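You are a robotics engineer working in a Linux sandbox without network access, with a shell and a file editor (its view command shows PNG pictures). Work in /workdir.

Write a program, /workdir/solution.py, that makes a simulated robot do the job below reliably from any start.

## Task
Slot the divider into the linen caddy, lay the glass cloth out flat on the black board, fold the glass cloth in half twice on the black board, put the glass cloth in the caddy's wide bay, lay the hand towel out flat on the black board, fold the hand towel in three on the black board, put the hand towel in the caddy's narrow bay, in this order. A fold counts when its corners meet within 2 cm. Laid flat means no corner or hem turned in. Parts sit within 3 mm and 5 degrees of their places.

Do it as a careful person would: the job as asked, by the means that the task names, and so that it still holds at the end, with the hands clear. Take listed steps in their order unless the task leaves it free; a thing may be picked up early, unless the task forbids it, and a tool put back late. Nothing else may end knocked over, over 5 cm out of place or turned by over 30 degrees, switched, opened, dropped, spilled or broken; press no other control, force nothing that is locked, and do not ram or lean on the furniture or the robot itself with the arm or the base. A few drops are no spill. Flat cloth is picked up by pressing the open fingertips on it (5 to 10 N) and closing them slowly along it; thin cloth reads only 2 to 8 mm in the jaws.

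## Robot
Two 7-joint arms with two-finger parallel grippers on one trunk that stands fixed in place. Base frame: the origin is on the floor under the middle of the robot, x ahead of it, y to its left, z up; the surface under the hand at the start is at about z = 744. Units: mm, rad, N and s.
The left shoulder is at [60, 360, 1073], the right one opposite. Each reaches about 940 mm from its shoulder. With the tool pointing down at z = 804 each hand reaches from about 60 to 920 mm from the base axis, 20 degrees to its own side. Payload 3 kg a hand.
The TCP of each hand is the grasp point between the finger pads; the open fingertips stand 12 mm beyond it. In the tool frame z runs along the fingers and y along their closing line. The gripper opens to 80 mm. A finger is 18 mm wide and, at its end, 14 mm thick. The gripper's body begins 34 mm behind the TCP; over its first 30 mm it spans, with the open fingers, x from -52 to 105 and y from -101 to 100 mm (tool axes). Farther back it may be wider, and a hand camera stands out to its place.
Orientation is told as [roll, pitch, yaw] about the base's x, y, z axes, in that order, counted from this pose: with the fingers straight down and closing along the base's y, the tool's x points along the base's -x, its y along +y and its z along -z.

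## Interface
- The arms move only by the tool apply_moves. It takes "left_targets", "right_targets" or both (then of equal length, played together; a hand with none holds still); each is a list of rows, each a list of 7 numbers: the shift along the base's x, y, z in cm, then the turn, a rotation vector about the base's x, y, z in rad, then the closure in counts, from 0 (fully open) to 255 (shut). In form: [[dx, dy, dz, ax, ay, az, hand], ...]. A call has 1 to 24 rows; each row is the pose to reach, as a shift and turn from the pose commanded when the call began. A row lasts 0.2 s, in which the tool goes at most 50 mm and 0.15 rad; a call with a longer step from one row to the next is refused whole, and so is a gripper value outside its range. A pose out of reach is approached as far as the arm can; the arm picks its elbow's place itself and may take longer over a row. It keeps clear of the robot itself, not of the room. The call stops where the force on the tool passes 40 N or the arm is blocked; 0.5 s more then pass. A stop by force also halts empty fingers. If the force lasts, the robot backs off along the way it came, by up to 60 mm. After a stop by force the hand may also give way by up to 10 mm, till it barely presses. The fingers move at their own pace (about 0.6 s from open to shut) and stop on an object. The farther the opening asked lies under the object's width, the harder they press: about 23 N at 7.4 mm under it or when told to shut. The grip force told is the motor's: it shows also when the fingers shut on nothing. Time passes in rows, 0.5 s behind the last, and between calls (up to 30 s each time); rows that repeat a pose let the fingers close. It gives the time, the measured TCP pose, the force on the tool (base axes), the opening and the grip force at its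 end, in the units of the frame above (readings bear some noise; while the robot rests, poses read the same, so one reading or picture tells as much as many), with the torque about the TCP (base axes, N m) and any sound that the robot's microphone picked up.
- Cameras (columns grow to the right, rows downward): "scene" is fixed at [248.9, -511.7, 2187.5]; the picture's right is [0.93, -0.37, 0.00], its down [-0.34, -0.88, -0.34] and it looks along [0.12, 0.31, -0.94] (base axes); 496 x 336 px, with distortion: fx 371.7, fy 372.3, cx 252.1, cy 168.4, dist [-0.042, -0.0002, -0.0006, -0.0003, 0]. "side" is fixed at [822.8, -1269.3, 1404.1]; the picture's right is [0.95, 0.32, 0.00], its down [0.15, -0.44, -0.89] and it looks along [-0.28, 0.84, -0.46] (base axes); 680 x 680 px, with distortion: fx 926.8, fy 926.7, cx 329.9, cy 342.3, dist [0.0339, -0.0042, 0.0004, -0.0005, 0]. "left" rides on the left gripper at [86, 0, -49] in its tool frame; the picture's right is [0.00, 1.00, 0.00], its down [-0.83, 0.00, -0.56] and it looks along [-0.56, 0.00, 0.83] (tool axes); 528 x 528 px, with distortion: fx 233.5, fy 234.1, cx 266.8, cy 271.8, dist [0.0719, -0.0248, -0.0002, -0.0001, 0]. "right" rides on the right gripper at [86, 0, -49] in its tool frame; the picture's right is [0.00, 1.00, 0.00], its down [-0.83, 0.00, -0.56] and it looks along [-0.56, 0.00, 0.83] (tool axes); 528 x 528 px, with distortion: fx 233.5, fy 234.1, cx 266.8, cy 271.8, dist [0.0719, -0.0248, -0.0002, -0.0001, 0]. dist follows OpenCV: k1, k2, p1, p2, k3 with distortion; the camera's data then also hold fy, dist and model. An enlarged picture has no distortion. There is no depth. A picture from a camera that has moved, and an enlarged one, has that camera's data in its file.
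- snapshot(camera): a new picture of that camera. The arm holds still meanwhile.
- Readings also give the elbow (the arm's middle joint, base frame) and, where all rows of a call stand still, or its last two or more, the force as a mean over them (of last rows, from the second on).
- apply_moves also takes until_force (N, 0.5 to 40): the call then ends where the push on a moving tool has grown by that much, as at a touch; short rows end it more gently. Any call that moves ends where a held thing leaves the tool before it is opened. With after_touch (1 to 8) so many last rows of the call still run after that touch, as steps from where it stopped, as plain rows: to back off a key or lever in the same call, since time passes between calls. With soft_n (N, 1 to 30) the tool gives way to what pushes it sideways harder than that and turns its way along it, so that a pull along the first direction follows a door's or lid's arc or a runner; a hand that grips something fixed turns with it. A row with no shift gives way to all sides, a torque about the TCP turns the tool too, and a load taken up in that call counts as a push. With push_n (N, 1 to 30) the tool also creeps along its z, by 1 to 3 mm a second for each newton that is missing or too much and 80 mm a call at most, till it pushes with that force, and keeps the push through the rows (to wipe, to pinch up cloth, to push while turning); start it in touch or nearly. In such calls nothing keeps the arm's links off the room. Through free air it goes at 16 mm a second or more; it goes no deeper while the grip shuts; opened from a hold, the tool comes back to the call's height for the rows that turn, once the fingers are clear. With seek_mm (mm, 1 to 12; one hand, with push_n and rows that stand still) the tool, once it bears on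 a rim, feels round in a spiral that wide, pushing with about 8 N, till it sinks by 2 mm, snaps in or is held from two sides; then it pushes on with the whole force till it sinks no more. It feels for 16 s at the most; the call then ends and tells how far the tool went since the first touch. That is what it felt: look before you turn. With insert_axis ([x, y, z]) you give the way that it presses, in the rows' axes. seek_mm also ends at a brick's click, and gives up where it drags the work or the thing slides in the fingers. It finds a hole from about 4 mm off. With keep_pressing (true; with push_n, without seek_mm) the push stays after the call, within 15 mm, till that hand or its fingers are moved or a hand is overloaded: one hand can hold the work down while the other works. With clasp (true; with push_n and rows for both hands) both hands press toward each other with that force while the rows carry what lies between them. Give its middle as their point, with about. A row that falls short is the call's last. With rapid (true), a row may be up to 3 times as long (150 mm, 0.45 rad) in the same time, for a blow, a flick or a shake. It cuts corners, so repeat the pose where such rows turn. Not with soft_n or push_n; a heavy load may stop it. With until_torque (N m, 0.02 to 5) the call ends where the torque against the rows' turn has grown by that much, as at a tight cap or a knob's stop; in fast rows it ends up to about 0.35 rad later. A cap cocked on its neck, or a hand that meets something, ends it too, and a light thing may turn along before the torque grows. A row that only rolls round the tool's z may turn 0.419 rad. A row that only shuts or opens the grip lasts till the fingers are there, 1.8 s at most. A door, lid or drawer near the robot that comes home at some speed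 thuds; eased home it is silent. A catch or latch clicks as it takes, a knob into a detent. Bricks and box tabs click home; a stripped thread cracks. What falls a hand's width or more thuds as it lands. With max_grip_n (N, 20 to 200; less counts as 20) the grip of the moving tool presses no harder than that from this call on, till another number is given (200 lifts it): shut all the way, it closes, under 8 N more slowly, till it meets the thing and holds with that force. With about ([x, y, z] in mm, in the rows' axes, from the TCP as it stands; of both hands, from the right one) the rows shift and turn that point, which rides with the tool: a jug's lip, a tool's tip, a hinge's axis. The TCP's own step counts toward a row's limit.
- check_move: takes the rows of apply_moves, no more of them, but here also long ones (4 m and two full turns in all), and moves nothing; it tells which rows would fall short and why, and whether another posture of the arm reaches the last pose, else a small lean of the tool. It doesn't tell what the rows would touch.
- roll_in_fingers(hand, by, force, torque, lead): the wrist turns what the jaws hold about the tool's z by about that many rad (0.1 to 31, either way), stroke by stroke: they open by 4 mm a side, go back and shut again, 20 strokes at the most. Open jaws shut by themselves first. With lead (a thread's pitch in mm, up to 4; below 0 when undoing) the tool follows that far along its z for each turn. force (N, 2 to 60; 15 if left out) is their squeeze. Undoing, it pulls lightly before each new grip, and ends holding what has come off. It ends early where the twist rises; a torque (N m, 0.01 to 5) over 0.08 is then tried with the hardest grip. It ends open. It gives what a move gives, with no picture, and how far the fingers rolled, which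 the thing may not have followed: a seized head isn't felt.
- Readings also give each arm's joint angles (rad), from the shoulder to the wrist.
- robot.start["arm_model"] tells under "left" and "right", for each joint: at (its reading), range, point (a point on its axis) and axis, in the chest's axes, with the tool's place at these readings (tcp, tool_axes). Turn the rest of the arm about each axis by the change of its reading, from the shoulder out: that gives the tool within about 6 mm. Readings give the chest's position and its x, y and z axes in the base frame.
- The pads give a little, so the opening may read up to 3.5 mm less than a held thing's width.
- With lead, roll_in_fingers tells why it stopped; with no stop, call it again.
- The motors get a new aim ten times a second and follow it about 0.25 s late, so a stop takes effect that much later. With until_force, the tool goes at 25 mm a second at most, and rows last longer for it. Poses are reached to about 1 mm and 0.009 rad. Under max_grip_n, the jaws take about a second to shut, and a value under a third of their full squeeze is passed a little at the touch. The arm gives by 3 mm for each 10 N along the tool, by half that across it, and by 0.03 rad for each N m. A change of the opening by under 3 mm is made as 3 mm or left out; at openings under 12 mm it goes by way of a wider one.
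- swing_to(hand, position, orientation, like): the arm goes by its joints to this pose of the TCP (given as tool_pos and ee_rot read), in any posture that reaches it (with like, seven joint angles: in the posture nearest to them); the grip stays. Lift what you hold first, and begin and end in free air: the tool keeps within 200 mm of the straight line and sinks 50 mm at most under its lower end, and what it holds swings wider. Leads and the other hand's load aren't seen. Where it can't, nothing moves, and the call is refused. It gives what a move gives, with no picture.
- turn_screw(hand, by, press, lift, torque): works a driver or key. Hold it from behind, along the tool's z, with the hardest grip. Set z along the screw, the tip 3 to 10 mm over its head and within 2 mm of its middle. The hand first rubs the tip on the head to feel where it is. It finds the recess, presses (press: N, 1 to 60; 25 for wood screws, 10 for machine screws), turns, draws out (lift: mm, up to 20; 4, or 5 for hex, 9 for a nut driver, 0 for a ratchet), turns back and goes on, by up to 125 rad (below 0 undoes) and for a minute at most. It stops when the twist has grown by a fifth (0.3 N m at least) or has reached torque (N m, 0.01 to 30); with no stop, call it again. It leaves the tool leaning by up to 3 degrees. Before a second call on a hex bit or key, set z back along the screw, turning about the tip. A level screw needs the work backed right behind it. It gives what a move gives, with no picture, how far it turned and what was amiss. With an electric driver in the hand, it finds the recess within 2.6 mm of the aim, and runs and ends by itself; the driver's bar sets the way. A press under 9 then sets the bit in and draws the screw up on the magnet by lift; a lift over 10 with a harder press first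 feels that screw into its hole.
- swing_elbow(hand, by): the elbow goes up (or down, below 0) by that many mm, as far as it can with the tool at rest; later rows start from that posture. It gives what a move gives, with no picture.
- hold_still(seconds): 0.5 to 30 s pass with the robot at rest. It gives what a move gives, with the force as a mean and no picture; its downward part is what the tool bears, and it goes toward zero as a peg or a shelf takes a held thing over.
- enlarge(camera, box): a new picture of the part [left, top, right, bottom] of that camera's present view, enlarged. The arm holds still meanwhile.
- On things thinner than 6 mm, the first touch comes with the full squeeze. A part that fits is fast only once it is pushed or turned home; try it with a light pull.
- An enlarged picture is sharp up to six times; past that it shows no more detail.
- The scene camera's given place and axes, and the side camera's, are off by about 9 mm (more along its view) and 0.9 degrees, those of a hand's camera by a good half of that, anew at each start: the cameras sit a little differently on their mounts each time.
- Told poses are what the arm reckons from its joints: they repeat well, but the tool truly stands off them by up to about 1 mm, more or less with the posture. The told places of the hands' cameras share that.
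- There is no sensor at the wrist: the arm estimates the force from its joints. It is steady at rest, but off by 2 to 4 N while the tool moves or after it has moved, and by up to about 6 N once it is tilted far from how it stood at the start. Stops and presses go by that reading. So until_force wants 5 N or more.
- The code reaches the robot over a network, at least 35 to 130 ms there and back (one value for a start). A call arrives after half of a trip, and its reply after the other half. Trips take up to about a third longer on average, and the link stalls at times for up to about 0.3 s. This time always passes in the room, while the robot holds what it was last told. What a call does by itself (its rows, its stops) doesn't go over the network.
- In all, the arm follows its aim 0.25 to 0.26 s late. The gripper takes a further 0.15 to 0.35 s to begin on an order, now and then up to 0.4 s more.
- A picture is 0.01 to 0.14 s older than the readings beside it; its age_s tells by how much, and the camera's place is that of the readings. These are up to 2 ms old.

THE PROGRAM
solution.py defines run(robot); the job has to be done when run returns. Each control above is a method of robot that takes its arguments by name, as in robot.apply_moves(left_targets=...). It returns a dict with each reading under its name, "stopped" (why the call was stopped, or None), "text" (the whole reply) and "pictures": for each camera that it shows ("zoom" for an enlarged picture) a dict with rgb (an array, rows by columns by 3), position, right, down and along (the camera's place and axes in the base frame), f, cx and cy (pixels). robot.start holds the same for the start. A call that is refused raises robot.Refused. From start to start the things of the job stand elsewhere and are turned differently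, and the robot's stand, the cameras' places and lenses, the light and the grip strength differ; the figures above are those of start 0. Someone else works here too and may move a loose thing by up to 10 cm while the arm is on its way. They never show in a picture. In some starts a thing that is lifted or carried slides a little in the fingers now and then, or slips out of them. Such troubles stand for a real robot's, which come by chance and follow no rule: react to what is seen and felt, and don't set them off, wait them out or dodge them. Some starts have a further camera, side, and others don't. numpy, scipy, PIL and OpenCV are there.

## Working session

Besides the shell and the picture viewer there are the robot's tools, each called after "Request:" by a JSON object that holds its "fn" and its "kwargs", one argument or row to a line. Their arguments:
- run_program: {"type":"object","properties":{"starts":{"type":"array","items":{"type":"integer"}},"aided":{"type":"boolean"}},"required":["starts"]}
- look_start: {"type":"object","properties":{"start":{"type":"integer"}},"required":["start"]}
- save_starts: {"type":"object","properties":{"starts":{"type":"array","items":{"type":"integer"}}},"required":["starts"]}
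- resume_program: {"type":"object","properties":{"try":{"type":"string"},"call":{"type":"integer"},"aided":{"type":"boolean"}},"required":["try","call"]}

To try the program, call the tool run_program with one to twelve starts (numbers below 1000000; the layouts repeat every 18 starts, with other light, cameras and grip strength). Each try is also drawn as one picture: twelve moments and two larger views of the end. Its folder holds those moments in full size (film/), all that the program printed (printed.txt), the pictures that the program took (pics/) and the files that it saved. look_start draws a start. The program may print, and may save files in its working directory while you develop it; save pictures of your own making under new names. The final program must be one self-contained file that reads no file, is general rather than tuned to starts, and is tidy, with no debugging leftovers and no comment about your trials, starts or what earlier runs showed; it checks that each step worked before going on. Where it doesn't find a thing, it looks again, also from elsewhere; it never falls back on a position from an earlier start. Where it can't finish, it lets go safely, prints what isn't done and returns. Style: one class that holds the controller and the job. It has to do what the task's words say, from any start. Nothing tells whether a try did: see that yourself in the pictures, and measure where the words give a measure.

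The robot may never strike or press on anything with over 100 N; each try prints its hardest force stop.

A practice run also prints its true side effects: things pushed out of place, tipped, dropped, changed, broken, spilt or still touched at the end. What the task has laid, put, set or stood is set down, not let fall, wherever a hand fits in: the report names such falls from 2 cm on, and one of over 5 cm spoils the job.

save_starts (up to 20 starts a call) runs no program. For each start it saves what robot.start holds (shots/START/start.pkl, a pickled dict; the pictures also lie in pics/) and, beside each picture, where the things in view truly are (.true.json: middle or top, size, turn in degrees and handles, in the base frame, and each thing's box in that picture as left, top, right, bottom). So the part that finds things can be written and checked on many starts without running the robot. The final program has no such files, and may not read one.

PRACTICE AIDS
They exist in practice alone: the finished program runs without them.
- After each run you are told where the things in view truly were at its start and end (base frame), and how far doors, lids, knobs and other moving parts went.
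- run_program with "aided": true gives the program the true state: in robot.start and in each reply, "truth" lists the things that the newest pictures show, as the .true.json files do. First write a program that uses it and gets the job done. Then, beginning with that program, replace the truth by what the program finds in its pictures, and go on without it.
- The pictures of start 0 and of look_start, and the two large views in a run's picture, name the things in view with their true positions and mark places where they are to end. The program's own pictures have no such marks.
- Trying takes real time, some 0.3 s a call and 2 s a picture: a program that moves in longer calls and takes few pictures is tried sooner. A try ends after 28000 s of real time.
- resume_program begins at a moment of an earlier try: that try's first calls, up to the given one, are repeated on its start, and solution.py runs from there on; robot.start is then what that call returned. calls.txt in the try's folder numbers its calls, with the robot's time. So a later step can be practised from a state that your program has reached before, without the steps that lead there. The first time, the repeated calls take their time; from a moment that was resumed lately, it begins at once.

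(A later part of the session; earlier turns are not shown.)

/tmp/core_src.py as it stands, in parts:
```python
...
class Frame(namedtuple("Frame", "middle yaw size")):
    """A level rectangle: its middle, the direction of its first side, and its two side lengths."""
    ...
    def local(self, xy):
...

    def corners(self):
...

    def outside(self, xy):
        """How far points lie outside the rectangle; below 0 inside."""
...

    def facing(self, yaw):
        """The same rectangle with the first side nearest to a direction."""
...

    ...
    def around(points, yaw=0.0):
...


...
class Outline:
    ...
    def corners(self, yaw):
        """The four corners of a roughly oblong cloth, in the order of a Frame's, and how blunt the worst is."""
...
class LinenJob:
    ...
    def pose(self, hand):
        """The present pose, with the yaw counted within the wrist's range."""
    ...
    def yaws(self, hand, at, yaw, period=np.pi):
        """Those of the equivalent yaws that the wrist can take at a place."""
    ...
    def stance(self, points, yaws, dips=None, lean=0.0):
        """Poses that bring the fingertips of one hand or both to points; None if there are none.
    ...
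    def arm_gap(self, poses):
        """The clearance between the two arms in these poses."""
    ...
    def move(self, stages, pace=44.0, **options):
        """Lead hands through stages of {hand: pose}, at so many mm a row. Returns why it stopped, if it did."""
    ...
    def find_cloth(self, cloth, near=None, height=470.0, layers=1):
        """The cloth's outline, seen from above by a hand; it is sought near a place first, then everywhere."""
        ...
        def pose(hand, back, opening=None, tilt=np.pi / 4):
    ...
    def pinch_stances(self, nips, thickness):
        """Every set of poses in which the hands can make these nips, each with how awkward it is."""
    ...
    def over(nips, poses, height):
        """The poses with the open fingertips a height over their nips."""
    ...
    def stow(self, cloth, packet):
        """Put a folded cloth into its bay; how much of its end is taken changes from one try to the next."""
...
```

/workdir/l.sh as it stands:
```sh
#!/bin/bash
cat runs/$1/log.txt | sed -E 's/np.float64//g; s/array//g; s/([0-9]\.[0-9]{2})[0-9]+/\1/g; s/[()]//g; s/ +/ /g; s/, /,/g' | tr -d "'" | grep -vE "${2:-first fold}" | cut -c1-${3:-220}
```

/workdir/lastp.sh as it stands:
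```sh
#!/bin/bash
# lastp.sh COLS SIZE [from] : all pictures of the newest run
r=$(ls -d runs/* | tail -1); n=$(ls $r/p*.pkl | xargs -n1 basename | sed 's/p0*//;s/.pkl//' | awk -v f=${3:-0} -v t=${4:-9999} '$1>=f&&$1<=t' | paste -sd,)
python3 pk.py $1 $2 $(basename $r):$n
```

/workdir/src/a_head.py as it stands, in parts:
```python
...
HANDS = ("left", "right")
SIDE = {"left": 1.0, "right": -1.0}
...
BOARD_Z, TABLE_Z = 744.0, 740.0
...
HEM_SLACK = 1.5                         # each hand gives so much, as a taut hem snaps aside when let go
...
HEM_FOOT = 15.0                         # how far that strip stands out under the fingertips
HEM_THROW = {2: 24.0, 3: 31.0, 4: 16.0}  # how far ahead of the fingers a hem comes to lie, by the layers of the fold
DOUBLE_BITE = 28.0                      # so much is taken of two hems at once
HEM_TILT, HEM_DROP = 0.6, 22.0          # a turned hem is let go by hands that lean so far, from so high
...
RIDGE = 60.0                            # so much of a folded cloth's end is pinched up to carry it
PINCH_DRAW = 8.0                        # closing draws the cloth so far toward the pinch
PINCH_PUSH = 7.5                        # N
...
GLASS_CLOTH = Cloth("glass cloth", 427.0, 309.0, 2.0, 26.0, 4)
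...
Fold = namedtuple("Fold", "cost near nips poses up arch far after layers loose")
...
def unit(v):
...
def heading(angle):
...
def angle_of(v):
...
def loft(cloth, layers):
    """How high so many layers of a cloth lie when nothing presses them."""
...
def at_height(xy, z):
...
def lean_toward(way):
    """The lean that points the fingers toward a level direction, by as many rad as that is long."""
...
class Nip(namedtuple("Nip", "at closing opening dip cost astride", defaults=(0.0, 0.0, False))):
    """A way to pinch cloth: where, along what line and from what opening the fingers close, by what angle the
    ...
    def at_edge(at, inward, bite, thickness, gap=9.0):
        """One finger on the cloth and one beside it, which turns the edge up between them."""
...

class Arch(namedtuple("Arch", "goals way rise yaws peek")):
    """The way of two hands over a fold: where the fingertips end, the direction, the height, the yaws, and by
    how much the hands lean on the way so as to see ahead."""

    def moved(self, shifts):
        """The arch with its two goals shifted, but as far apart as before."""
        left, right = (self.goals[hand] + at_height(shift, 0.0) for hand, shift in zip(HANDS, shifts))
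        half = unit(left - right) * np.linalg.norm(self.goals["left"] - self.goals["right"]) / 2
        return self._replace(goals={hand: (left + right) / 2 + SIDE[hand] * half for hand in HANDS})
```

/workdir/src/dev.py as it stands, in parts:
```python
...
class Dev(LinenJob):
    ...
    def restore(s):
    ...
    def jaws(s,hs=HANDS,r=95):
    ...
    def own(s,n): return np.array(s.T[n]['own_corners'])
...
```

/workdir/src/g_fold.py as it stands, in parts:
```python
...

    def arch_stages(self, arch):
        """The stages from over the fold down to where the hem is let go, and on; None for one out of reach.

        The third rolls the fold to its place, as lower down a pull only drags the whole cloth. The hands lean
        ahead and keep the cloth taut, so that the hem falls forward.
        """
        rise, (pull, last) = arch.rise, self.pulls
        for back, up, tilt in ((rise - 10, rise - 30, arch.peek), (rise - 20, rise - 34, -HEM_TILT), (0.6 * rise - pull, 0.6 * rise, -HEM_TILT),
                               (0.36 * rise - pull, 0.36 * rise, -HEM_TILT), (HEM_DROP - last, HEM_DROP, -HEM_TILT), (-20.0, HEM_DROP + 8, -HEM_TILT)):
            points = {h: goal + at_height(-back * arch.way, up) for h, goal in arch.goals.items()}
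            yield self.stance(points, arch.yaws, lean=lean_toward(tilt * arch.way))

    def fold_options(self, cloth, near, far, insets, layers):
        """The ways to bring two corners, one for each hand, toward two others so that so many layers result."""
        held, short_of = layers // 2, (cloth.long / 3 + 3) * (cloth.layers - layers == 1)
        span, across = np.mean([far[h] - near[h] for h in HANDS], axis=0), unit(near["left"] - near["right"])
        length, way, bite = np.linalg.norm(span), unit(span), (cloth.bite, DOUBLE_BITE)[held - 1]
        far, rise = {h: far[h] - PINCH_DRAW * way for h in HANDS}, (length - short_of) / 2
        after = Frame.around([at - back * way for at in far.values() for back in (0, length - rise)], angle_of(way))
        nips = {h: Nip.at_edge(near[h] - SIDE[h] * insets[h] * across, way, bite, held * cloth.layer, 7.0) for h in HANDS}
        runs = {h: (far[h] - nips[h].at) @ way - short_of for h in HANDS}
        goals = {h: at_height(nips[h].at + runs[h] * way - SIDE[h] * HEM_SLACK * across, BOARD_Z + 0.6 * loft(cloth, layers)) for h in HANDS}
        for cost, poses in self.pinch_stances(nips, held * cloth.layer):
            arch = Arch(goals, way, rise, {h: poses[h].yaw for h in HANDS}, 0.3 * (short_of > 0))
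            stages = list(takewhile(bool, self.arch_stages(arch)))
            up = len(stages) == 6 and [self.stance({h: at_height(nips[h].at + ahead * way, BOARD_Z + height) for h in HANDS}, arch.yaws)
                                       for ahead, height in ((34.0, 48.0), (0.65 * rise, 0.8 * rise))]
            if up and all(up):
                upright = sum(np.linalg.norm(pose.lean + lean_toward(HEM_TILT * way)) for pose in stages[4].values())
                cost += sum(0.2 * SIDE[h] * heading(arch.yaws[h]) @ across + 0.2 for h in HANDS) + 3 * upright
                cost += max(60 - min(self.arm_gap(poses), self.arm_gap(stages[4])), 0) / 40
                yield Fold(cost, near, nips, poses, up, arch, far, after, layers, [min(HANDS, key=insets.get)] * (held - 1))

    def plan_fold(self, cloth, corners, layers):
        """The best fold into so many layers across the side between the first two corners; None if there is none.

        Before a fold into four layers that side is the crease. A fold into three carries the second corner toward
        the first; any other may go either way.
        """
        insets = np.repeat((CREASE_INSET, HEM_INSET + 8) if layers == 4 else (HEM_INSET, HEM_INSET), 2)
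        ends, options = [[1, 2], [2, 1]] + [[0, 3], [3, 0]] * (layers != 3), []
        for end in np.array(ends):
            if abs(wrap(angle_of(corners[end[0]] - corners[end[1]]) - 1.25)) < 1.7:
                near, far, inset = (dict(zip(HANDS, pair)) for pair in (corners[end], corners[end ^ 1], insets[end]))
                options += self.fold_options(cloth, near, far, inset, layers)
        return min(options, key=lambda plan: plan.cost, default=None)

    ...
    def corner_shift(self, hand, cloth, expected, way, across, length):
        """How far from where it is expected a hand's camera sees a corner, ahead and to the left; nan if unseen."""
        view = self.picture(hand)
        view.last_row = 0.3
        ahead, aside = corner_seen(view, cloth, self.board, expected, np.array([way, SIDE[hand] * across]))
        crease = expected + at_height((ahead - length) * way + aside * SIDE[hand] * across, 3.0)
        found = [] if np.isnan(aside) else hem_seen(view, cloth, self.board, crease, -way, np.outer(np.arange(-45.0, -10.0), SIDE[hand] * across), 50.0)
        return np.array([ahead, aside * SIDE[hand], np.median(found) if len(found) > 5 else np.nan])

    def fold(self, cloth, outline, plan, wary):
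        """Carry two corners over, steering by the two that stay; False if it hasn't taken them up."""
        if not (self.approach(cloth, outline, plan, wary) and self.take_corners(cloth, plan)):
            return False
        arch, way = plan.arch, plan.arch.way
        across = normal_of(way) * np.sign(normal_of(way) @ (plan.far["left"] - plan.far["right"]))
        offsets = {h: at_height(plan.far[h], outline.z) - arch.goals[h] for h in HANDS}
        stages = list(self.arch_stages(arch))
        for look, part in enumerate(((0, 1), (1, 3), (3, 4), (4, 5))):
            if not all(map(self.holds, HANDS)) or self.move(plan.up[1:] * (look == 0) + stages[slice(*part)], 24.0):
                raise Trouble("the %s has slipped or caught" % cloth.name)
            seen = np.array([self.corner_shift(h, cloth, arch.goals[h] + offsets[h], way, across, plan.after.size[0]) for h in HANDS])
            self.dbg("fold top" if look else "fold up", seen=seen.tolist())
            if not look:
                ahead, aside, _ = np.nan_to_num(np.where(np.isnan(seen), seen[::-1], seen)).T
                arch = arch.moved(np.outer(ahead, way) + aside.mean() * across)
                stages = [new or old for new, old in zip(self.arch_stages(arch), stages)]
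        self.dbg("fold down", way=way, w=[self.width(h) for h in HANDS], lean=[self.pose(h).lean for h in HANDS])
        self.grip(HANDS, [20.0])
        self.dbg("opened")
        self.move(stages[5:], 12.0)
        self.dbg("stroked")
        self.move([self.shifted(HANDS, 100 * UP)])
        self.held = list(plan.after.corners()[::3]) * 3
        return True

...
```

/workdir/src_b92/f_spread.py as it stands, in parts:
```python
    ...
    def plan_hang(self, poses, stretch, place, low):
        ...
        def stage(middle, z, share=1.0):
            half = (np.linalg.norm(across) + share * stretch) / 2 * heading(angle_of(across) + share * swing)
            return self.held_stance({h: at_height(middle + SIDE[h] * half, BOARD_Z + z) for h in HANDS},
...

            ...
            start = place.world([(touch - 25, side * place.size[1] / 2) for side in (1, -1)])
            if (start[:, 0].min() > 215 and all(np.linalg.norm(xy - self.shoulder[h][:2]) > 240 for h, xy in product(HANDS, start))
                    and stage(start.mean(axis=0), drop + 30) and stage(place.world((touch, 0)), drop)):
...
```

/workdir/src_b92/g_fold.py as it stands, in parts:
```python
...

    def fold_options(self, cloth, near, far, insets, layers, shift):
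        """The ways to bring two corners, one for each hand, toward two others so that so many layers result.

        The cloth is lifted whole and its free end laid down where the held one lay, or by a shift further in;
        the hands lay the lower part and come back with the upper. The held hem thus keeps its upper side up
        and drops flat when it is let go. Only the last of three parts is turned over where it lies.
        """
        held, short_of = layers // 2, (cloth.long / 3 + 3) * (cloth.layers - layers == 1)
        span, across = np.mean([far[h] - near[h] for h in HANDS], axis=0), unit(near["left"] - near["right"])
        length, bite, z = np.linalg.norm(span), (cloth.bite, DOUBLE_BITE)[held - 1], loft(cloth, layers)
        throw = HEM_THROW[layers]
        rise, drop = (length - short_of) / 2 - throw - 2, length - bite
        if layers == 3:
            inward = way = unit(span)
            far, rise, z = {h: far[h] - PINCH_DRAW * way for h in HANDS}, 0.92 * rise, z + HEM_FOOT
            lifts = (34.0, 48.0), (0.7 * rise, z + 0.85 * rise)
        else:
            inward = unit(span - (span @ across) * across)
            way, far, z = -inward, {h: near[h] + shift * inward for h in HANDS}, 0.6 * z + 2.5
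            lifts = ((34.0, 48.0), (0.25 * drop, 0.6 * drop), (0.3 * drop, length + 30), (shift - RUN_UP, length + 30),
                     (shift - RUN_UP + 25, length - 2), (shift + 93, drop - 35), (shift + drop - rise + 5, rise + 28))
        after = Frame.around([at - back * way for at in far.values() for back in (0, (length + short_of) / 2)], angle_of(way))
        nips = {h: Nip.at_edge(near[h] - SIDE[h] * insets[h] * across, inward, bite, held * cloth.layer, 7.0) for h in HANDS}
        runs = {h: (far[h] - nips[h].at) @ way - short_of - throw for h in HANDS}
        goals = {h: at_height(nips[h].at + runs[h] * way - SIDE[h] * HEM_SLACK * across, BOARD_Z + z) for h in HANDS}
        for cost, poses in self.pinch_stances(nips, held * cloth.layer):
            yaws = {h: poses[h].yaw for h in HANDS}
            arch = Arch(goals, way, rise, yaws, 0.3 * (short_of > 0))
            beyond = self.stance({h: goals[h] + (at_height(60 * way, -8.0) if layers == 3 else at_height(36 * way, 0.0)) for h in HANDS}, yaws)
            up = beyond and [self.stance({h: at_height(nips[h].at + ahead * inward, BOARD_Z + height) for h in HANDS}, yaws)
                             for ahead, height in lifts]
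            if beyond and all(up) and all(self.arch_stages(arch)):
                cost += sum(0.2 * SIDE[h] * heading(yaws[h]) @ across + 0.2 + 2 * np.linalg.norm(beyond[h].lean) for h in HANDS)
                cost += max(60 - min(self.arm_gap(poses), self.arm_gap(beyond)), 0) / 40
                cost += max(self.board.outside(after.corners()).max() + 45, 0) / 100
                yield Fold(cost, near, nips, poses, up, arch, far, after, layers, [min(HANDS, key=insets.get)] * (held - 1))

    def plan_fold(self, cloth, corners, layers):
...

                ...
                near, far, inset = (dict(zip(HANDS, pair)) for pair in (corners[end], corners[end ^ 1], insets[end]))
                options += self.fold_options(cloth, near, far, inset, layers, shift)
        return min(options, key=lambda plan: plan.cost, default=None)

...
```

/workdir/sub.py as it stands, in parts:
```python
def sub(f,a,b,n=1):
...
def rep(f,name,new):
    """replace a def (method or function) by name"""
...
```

Request:
{"fn": "resume_program", "kwargs": {
  "try": "091_start69",
  "call": 185,
  "aided": true
}}

```text
start 69: the program ran to its end; ended at 382 s after 51 calls; force stops 0; side effects: none; picture: runs/095_start69/film.png
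truly, at the start (base frame, mm): divider middle [805.0, -633.0, 766.0], turned -20.0 degrees; glass cloth middle [531.0, 175.0, 768.0], its own corners [[546.0, 149.0, 741.0], [544.0, 69.0, 761.0], [598.0, 175.0, 741.0], [450.0, 274.0, 741.0]], 14% lying open; black board top [625.0, -222.0, 744.0], turned -90.0 degrees; caddy's wide bay top [530.0, -736.0, 746.0], turned -90.0 degrees; hand towel middle [808.0, 131.0, 761.0], its own corners [[830.0, 114.0, 743.0], [801.0, 19.0, 768.0], [858.0, 46.0, 752.0], [887.0, 229.0, 749.0]], 30% lying open; caddy's narrow bay top [530.0, -551.0, 746.0], turned -90.0 degrees; linen caddy middle [530.0, -655.0, 767.0], turned -90.0 degrees
truly, at the end (base frame, mm): divider middle [531.0, -631.0, 772.0], turned -90.0 degrees; glass cloth middle [503.0, -172.0, 749.0], its own corners [[452.0, -284.0, 753.0], [430.0, -281.0, 745.0], [453.0, -279.0, 765.0], [441.0, -281.0, 745.0]], 27% lying open; black board top [625.0, -222.0, 744.0], turned -90.0 degrees; caddy's wide bay top [531.0, -735.0, 746.0], turned -90.0 degrees; hand towel middle [634.0, 186.0, 755.0], its own corners [[529.0, 128.0, 747.0], [541.0, 156.0, 753.0], [674.0, 96.0, 746.0], [567.0, 229.0, 743.0]], 31% lying open; caddy's narrow bay top [531.0, -550.0, 746.0], turned -90.0 degrees
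```

```bash
cd /workdir; ./l.sh "$(ls runs | tail -1)" 'felt|lifted' 260; ./lastp.sh 4 400 18
```

```text
[4 326|5] DBG measured {layers: 2,size: [215.,312.],errors: [ 2.5,1.9,-3.2,9.8],blunt: 7.84,strays: 5.74} [[409,-202,755],[637,-396,757],[641,-397,745],[404,-193,745]] 0.51
[4 326|5] second fold None
[8 335|30] slid [ 596.8 -159.3 746.2] [ 0.6 -1.7 8. ]
[14 340|42] DBG measured {layers: 2,size: [215.,312.],errors: [ 2.8,2.6,-3.7,5.8],blunt: 7.86,strays: 5.8} [[439,-289,755],[736,-246,757],[739,-243,745],[429,-287,745]] 0.5
[14 340|43] second fold 1.61
[17 344|49] DBG pair {shown: 1.0,count: 1025} [[439,-289,755],[736,-246,757],[739,-243,745],[429,-287,745]] 0.5
[21 351|71] pinched [left,True,2.83,2.6,23.6,6.9,right,True,3.45,2.2,24.3,7.2]
[24 353|79] DBG behind {hand: right,shade: [0.03,0.13,0.17,0.27],w: 2.2,f: 23.8} [[453,-284,753],[696,-241,810],[708,-241,790],[443,-281,745]] 0.43
[27 356|91] DBG fold up {seen: [[-7.5,0.0,8.0],[-7.0,7.0,16.0]]} [[453,-284,753],[583,-256,897],[595,-256,877],[442,-281,745]] 0.28
[30 359|110] DBG fold top {seen: [[-1.0,-4.0,2.0],[-1.0,nan,nan]]} [[453,-284,753],[520,-261,862],[542,-260,852],[442,-281,745]] 0.27
[35 361|123] DBG fold top {seen: [[-1.0,-5.0,7.0],[1.0,3.0,19.0]]} [[453,-284,753],[483,-269,822],[504,-267,813],[442,-281,745]] 0.26
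[39 363|134] DBG fold top {seen: [[0.0,-6.0,21.0],[2.0,2.0,33.0]]} [[452,-284,753],[449,-272,788],[469,-271,777],[441,-281,745]] 0.25
[40 363|136] DBG fold down {way: [-1. ,-0.1],w: [2.6,2.2],lean: [[-0. ,-0.6,0. ],[ 0.2,-0.5,0. ]]} [[452,-284,753],[449,-272,788],[470,-271,777],[441,-281,745]] 0.25
[42 369|153] DBG opened {} [[453,-283,757],[442,-272,782],[471,-270,779],[441,-281,745]] 0.26
[45 371|161] DBG stroked {} [[452,-284,753],[430,-281,745],[453,-279,765],[441,-281,745]] 0.27
[49 376|170] untwist left 224.66 [0.4,-0.89,-0.96,2.47,-0.71,1.34,-0.15]
[50 379|172] untwisted [-0.51,-0.48,-0.21,2.52,-0.11,1.08,-0.66]
[50 379|172] untwist right -103.74 [-0.63,0.45,1.19,1.80,-0.35,1.53,0.27]
[51 382|175] untwisted [0.39,0.20,0.01,1.81,-0.00,1.47,0.0]
[51 382|175] DBG measured {layers: 4,size: [158. ,221.6],errors: [ 8.2,1.2,-5.1,-15.7],blunt: 3.44,strays: 5.31} [[452,-284,753],[430,-281,745],[453,-279,765],[441,-281,745]] 0.27
[51 382|175] END
```

View /workdir/view/a.png

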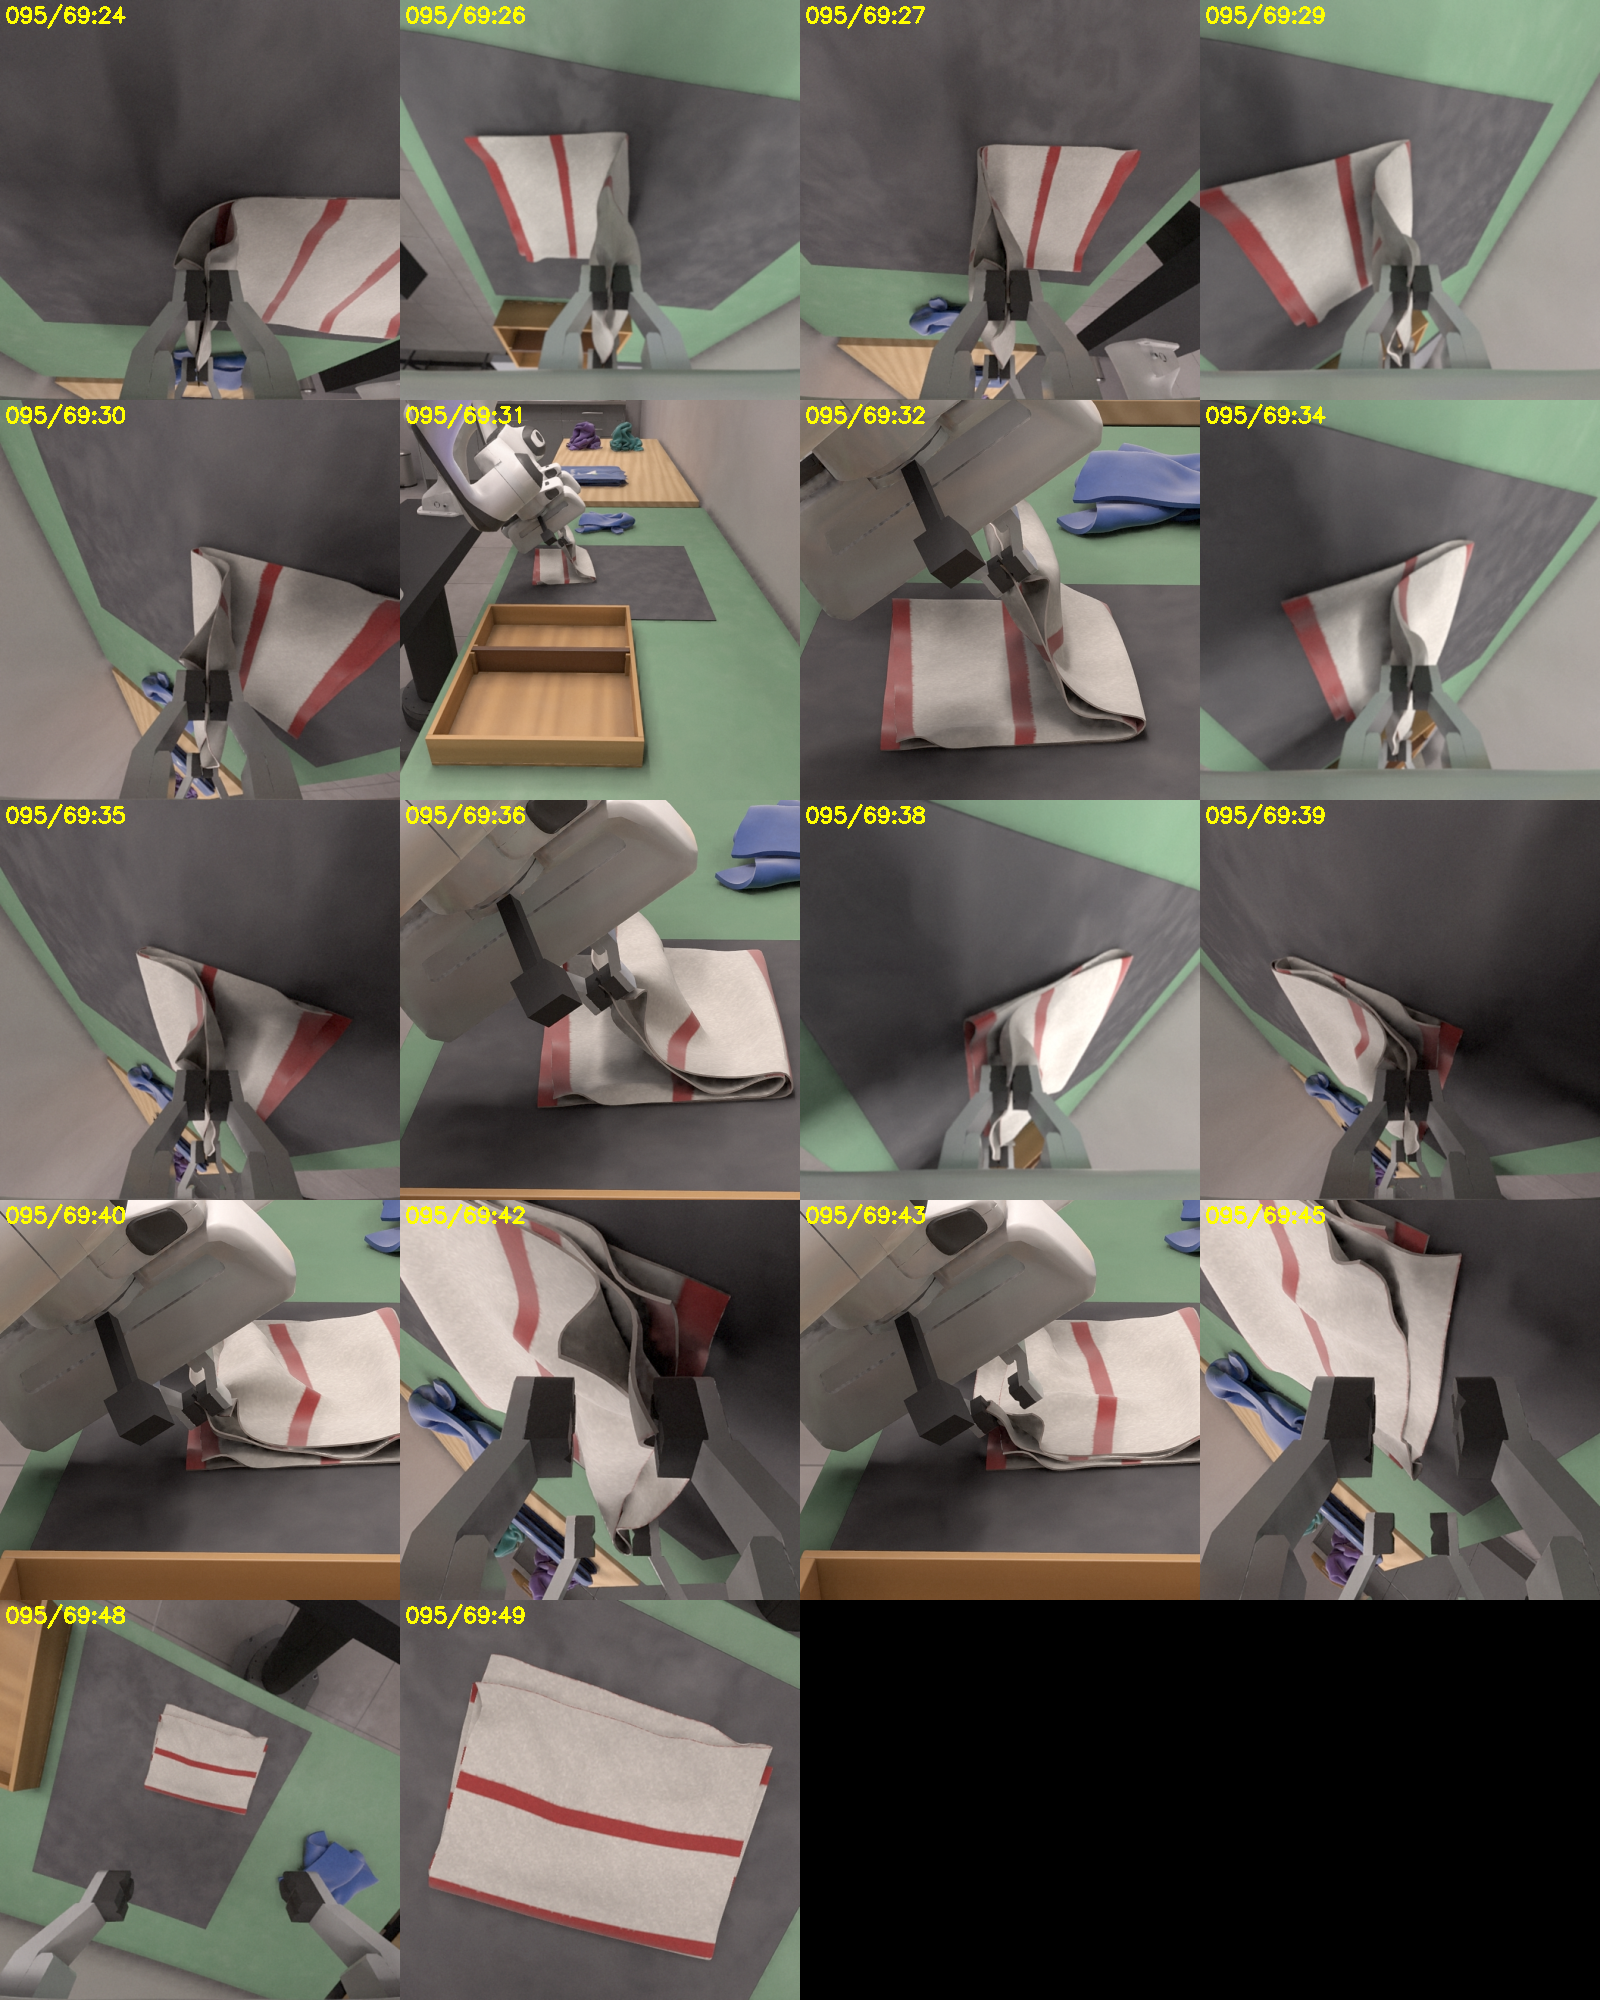

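```bash
cd /workdir; cat > /tmp/p.py <<'E'
from sub import *
f='src/g_fold.py'
rep(f,'arch_stages','''
    def arch_stages(self, arch):
        """The stages from over the fold down to where the hem is let go, and on; None for one out of reach.

        The third rolls the fold to its place, as lower down a pull only drags the whole cloth. The hands lean
        ahead and keep the cloth taut, so that the hem falls forward.
        """
        rise, pull = arch.rise, arch.pull
        path = ((rise - 10, rise - 30), (rise - 20, rise - 34), (0.6 * rise - pull, 0.6 * rise), (0.36 * rise - pull, 0.36 * rise),
                (HEM_DROP - 4 - 0.3 * pull, HEM_DROP), (-20.0, HEM_DROP + 8))
        for (back, up), tilt in zip(path, [arch.peek] + [-HEM_TILT] * 5):
            points = {h: goal + at_height(-back * arch.way, up) for h, goal in arch.goals.items()}
            yield self.stance(points, arch.yaws, lean=lean_toward(tilt * arch.way))
''')
rep(f,'fold_options','''
    def fold_options(self, cloth, near, far, insets, layers, shift):
        """The ways to bring two corners, one for each hand, toward two others so that so many layers result.

        For a first fold the cloth is lifted whole and its free end laid down where the held one lay, or by a shift
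        further in; the hands lay the lower part and come back with the upper. A second fold is turned over.
        """
        held, short_of = layers // 2, (cloth.long / 3 + 3) * (cloth.layers - layers == 1)
        span, across = np.mean([far[h] - near[h] for h in HANDS], axis=0), unit(near["left"] - near["right"])
        length, bite = np.linalg.norm(span), (cloth.bite, DOUBLE_BITE)[held - 1]
        rise = (length - short_of) / 2
        if layers > 2:
            inward = way = unit(span)
            far, lifts = {h: far[h] - PINCH_DRAW * way for h in HANDS}, [(0.65 * rise, 0.8 * rise)]
        else:
            inward = unit(span - (span @ across) * across)
            way, far = -inward, {h: near[h] + shift * inward for h in HANDS}
            lifts = [(0.24 * length, 0.56 * length), (0.24 * length, length + 5), (shift - RUN_UP, length + 14), (shift - RUN_UP + 20, length - 3),
                     (shift + 93, length - 64), (shift + length - rise + 12, rise - 18)]
        after = Frame.around([at - back * way for at in far.values() for back in (0, length - rise)], angle_of(way))
        nips = {h: Nip.at_edge(near[h] - SIDE[h] * insets[h] * across, inward, bite, held * cloth.layer, 7.0) for h in HANDS}
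        runs = {h: (far[h] - nips[h].at) @ way - short_of for h in HANDS}
        goals = {h: at_height(nips[h].at + runs[h] * way - SIDE[h] * HEM_SLACK * across, BOARD_Z + 0.6 * loft(cloth, layers)) for h in HANDS}
        for cost, poses in self.pinch_stances(nips, held * cloth.layer):
            arch = Arch(goals, way, rise, FOLD_PULL[layers], {h: poses[h].yaw for h in HANDS}, 0.3 * (short_of > 0))
            stages = list(takewhile(bool, self.arch_stages(arch)))
            up = len(stages) == 6 and [self.stance({h: at_height(nips[h].at + ahead * inward, BOARD_Z + height) for h in HANDS}, arch.yaws)
                                       for ahead, height in [(34.0, 48.0)] + lifts]
            if up and all(up) and min(pose.at[0] for stage in up for pose in stage.values()) > NEAREST_X:
                upright = sum(np.linalg.norm(pose.lean + lean_toward(HEM_TILT * way)) for pose in stages[4].values())
                cost += sum(0.2 * SIDE[h] * heading(arch.yaws[h]) @ across + 0.2 for h in HANDS) + 3 * upright
                cost += max(60 - min(self.arm_gap(poses), self.arm_gap(stages[4])), 0) / 40
                cost += max(self.board.outside(after.corners()).max() + 45, 0) / 100
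                yield Fold(cost, near, nips, poses, up, arch, far, after, layers, [min(HANDS, key=insets.get)] * (held - 1))
''')
sub(f,"for end in np.array(ends):","for end, shift in product(np.array(ends), (0.0,) if layers > 2 else (20.0, 60.0, 100.0, 140.0)):")
sub(f,"inset, layers)","inset, layers, shift)")
sub(f,'''        for look, part in enumerate(((0, 1), (1, 3), (3, 4), (4, 5))):
            if not all(map(self.holds, HANDS)) or self.move(plan.up[1:] * (look == 0) + stages[slice(*part)], 24.0):''','''        self.move(plan.up[1:], 38.0)
        for look, part in enumerate(((0, 1), (1, 3), (3, 5))):
            if not all(map(self.holds, HANDS)) or self.move(stages[slice(*part)], 24.0):''')
sub(f,"+ aside * SIDE[hand] * across, 3.0)","+ aside * SIDE[hand] * across, 7.0)")
f='src/a_head.py'
sub(f,"HEM_THROW = {2: 24.0, 3: 31.0, 4: 16.0}  # how far ahead of the fingers a hem comes to lie, by the layers of the fold\n",
'''FOLD_PULL = {2: 22.0, 3: 8.0, 4: 3.0}   # how far ahead of an evenly falling way a fold needs the hands, by its layers
RUN_UP = 100.0                          # a hanging cloth starts so far behind the place of its free end
NEAREST_X = 215.0                       # and no nearer to the trunk than this
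''')
sub(f,'"goals way rise yaws peek"','"goals way rise pull yaws peek"')
sub(f,"PINCH_DRAW = 8.0 ","PINCH_DRAW = 14.0")
sub('src/f_spread.py',"> 215 and","> NEAREST_X and")
E
PYTHONPATH=. python3 /tmp/p.py
cat > exp/e34.py <<'E'
VAR=0
class Exp(Dev):
    sidepics=("peeled","carry");tries=1;rounds=1;leeway=80;fine=False
    def pinch(s,*a):
        r=super().pinch(*a);s.jaws(['right'],130);return r
    def open_ridge(s,*a):
        s.jaws(['right'],150);super().open_ridge(*a)
    def main(s):
        s.restore();c=GLASS_CLOTH;s.cur=c.name
        o=s.find_cloth(c,s.board.middle,380.,4);P=Frame.around(o.points);P=P.facing(P.yaw+np.pi/2*np.argmax(P.size))
        if P.local(s.own(c.name).mean(0))[0]<0:P=P.facing(P.yaw+np.pi)
        s.stow(c,P._replace(size=np.array([215.,157.])))
E
./v.sh e34 0
```

```text
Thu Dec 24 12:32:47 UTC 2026
```

Request:
{"fn": "resume_program", "kwargs": {
  "try": "095_start69",
  "call": 236,
  "aided": true
}}

```text
start 69: the program ran to its end; ended at 428 s after 36 calls; force stops 0; side effects: none; picture: runs/096_start69/film.png
truly, at the start (base frame, mm): divider middle [805.0, -633.0, 766.0], turned -20.0 degrees; glass cloth middle [531.0, 175.0, 768.0], its own corners [[546.0, 149.0, 741.0], [544.0, 69.0, 761.0], [598.0, 175.0, 741.0], [450.0, 274.0, 741.0]], 14% lying open; black board top [625.0, -222.0, 744.0], turned -90.0 degrees; caddy's wide bay top [530.0, -736.0, 746.0], turned -90.0 degrees; hand towel middle [808.0, 131.0, 761.0], its own corners [[830.0, 114.0, 743.0], [801.0, 19.0, 768.0], [858.0, 46.0, 752.0], [887.0, 229.0, 749.0]], 30% lying open; caddy's narrow bay top [530.0, -551.0, 746.0], turned -90.0 degrees; linen caddy middle [530.0, -655.0, 767.0], turned -90.0 degrees
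truly, at the end (base frame, mm): divider middle [531.0, -631.0, 772.0], turned -90.0 degrees; glass cloth middle [578.0, -733.0, 756.0], its own corners [[673.0, -775.0, 747.0], [670.0, -797.0, 747.0], [673.0, -780.0, 756.0], [657.0, -797.0, 747.0]], 23% lying open; black board top [625.0, -222.0, 744.0], turned -90.0 degrees; caddy's wide bay top [531.0, -735.0, 746.0], turned -90.0 degrees; hand towel middle [634.0, 186.0, 755.0], its own corners [[529.0, 128.0, 747.0], [541.0, 156.0, 753.0], [674.0, 96.0, 746.0], [567.0, 229.0, 743.0]], 31% lying open; caddy's narrow bay top [531.0, -550.0, 746.0], turned -90.0 degrees; linen caddy middle [531.0, -654.0, 767.0], turned -90.0 degrees
```

```bash
cd /workdir; ./l.sh "$(ls runs | tail -1)" 'lifted|caddy Fr' 260; ./lastp.sh 4 400 12
```

```text
[9 389|14] DBG measured {layers: 4,size: [157.,215.],errors: [ 9.3,7.5,-4.6,-9.2],blunt: 3.67,strays: 5.43} [[452,-284,753],[430,-281,745],[453,-279,765],[441,-281,745]] 0.27
[11 392|17] DBG pair {shown: 1.0,count: 753} [[452,-284,753],[430,-281,745],[453,-279,765],[441,-281,745]] 0.27
[15 398|33] felt {right: 0.4,3.1}
[16 403|54] pinched [right,True,3.20,9.0,22.5,7.3]
[18 404|61] DBG peeled {w: 9.0} [[475,-271,804],[445,-272,801],[457,-269,820],[464,-272,788]] 0.2
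[23 412|105] DBG carry {w: 7.4,shift: [ 1.1,-1. ],support: [[11,20],[20,0]]} [[496,-763,1004],[500,-785,997],[501,-776,1023],[496,-782,989]] 0.08
[27 418|139] DBG carry {z: 754.2,f: [ 0.3,-0.9,2.4]} [[669,-768,759],[670,-786,751],[675,-775,779],[661,-793,747]] 0.21
[30 421|156] DBG carry {z: 754.2,f: [ 0.9,-0.9,1.5]} [[668,-771,747],[670,-796,747],[673,-785,758],[656,-796,747]] 0.22
[36 427|173] DBG stowed {over: 13.74,size: [217.5,165.3],was: [214. ,159.1],area: 0.87} [[673,-775,747],[670,-797,747],[673,-780,756],[657,-797,747]] 0.23
[36 427|173] END
```

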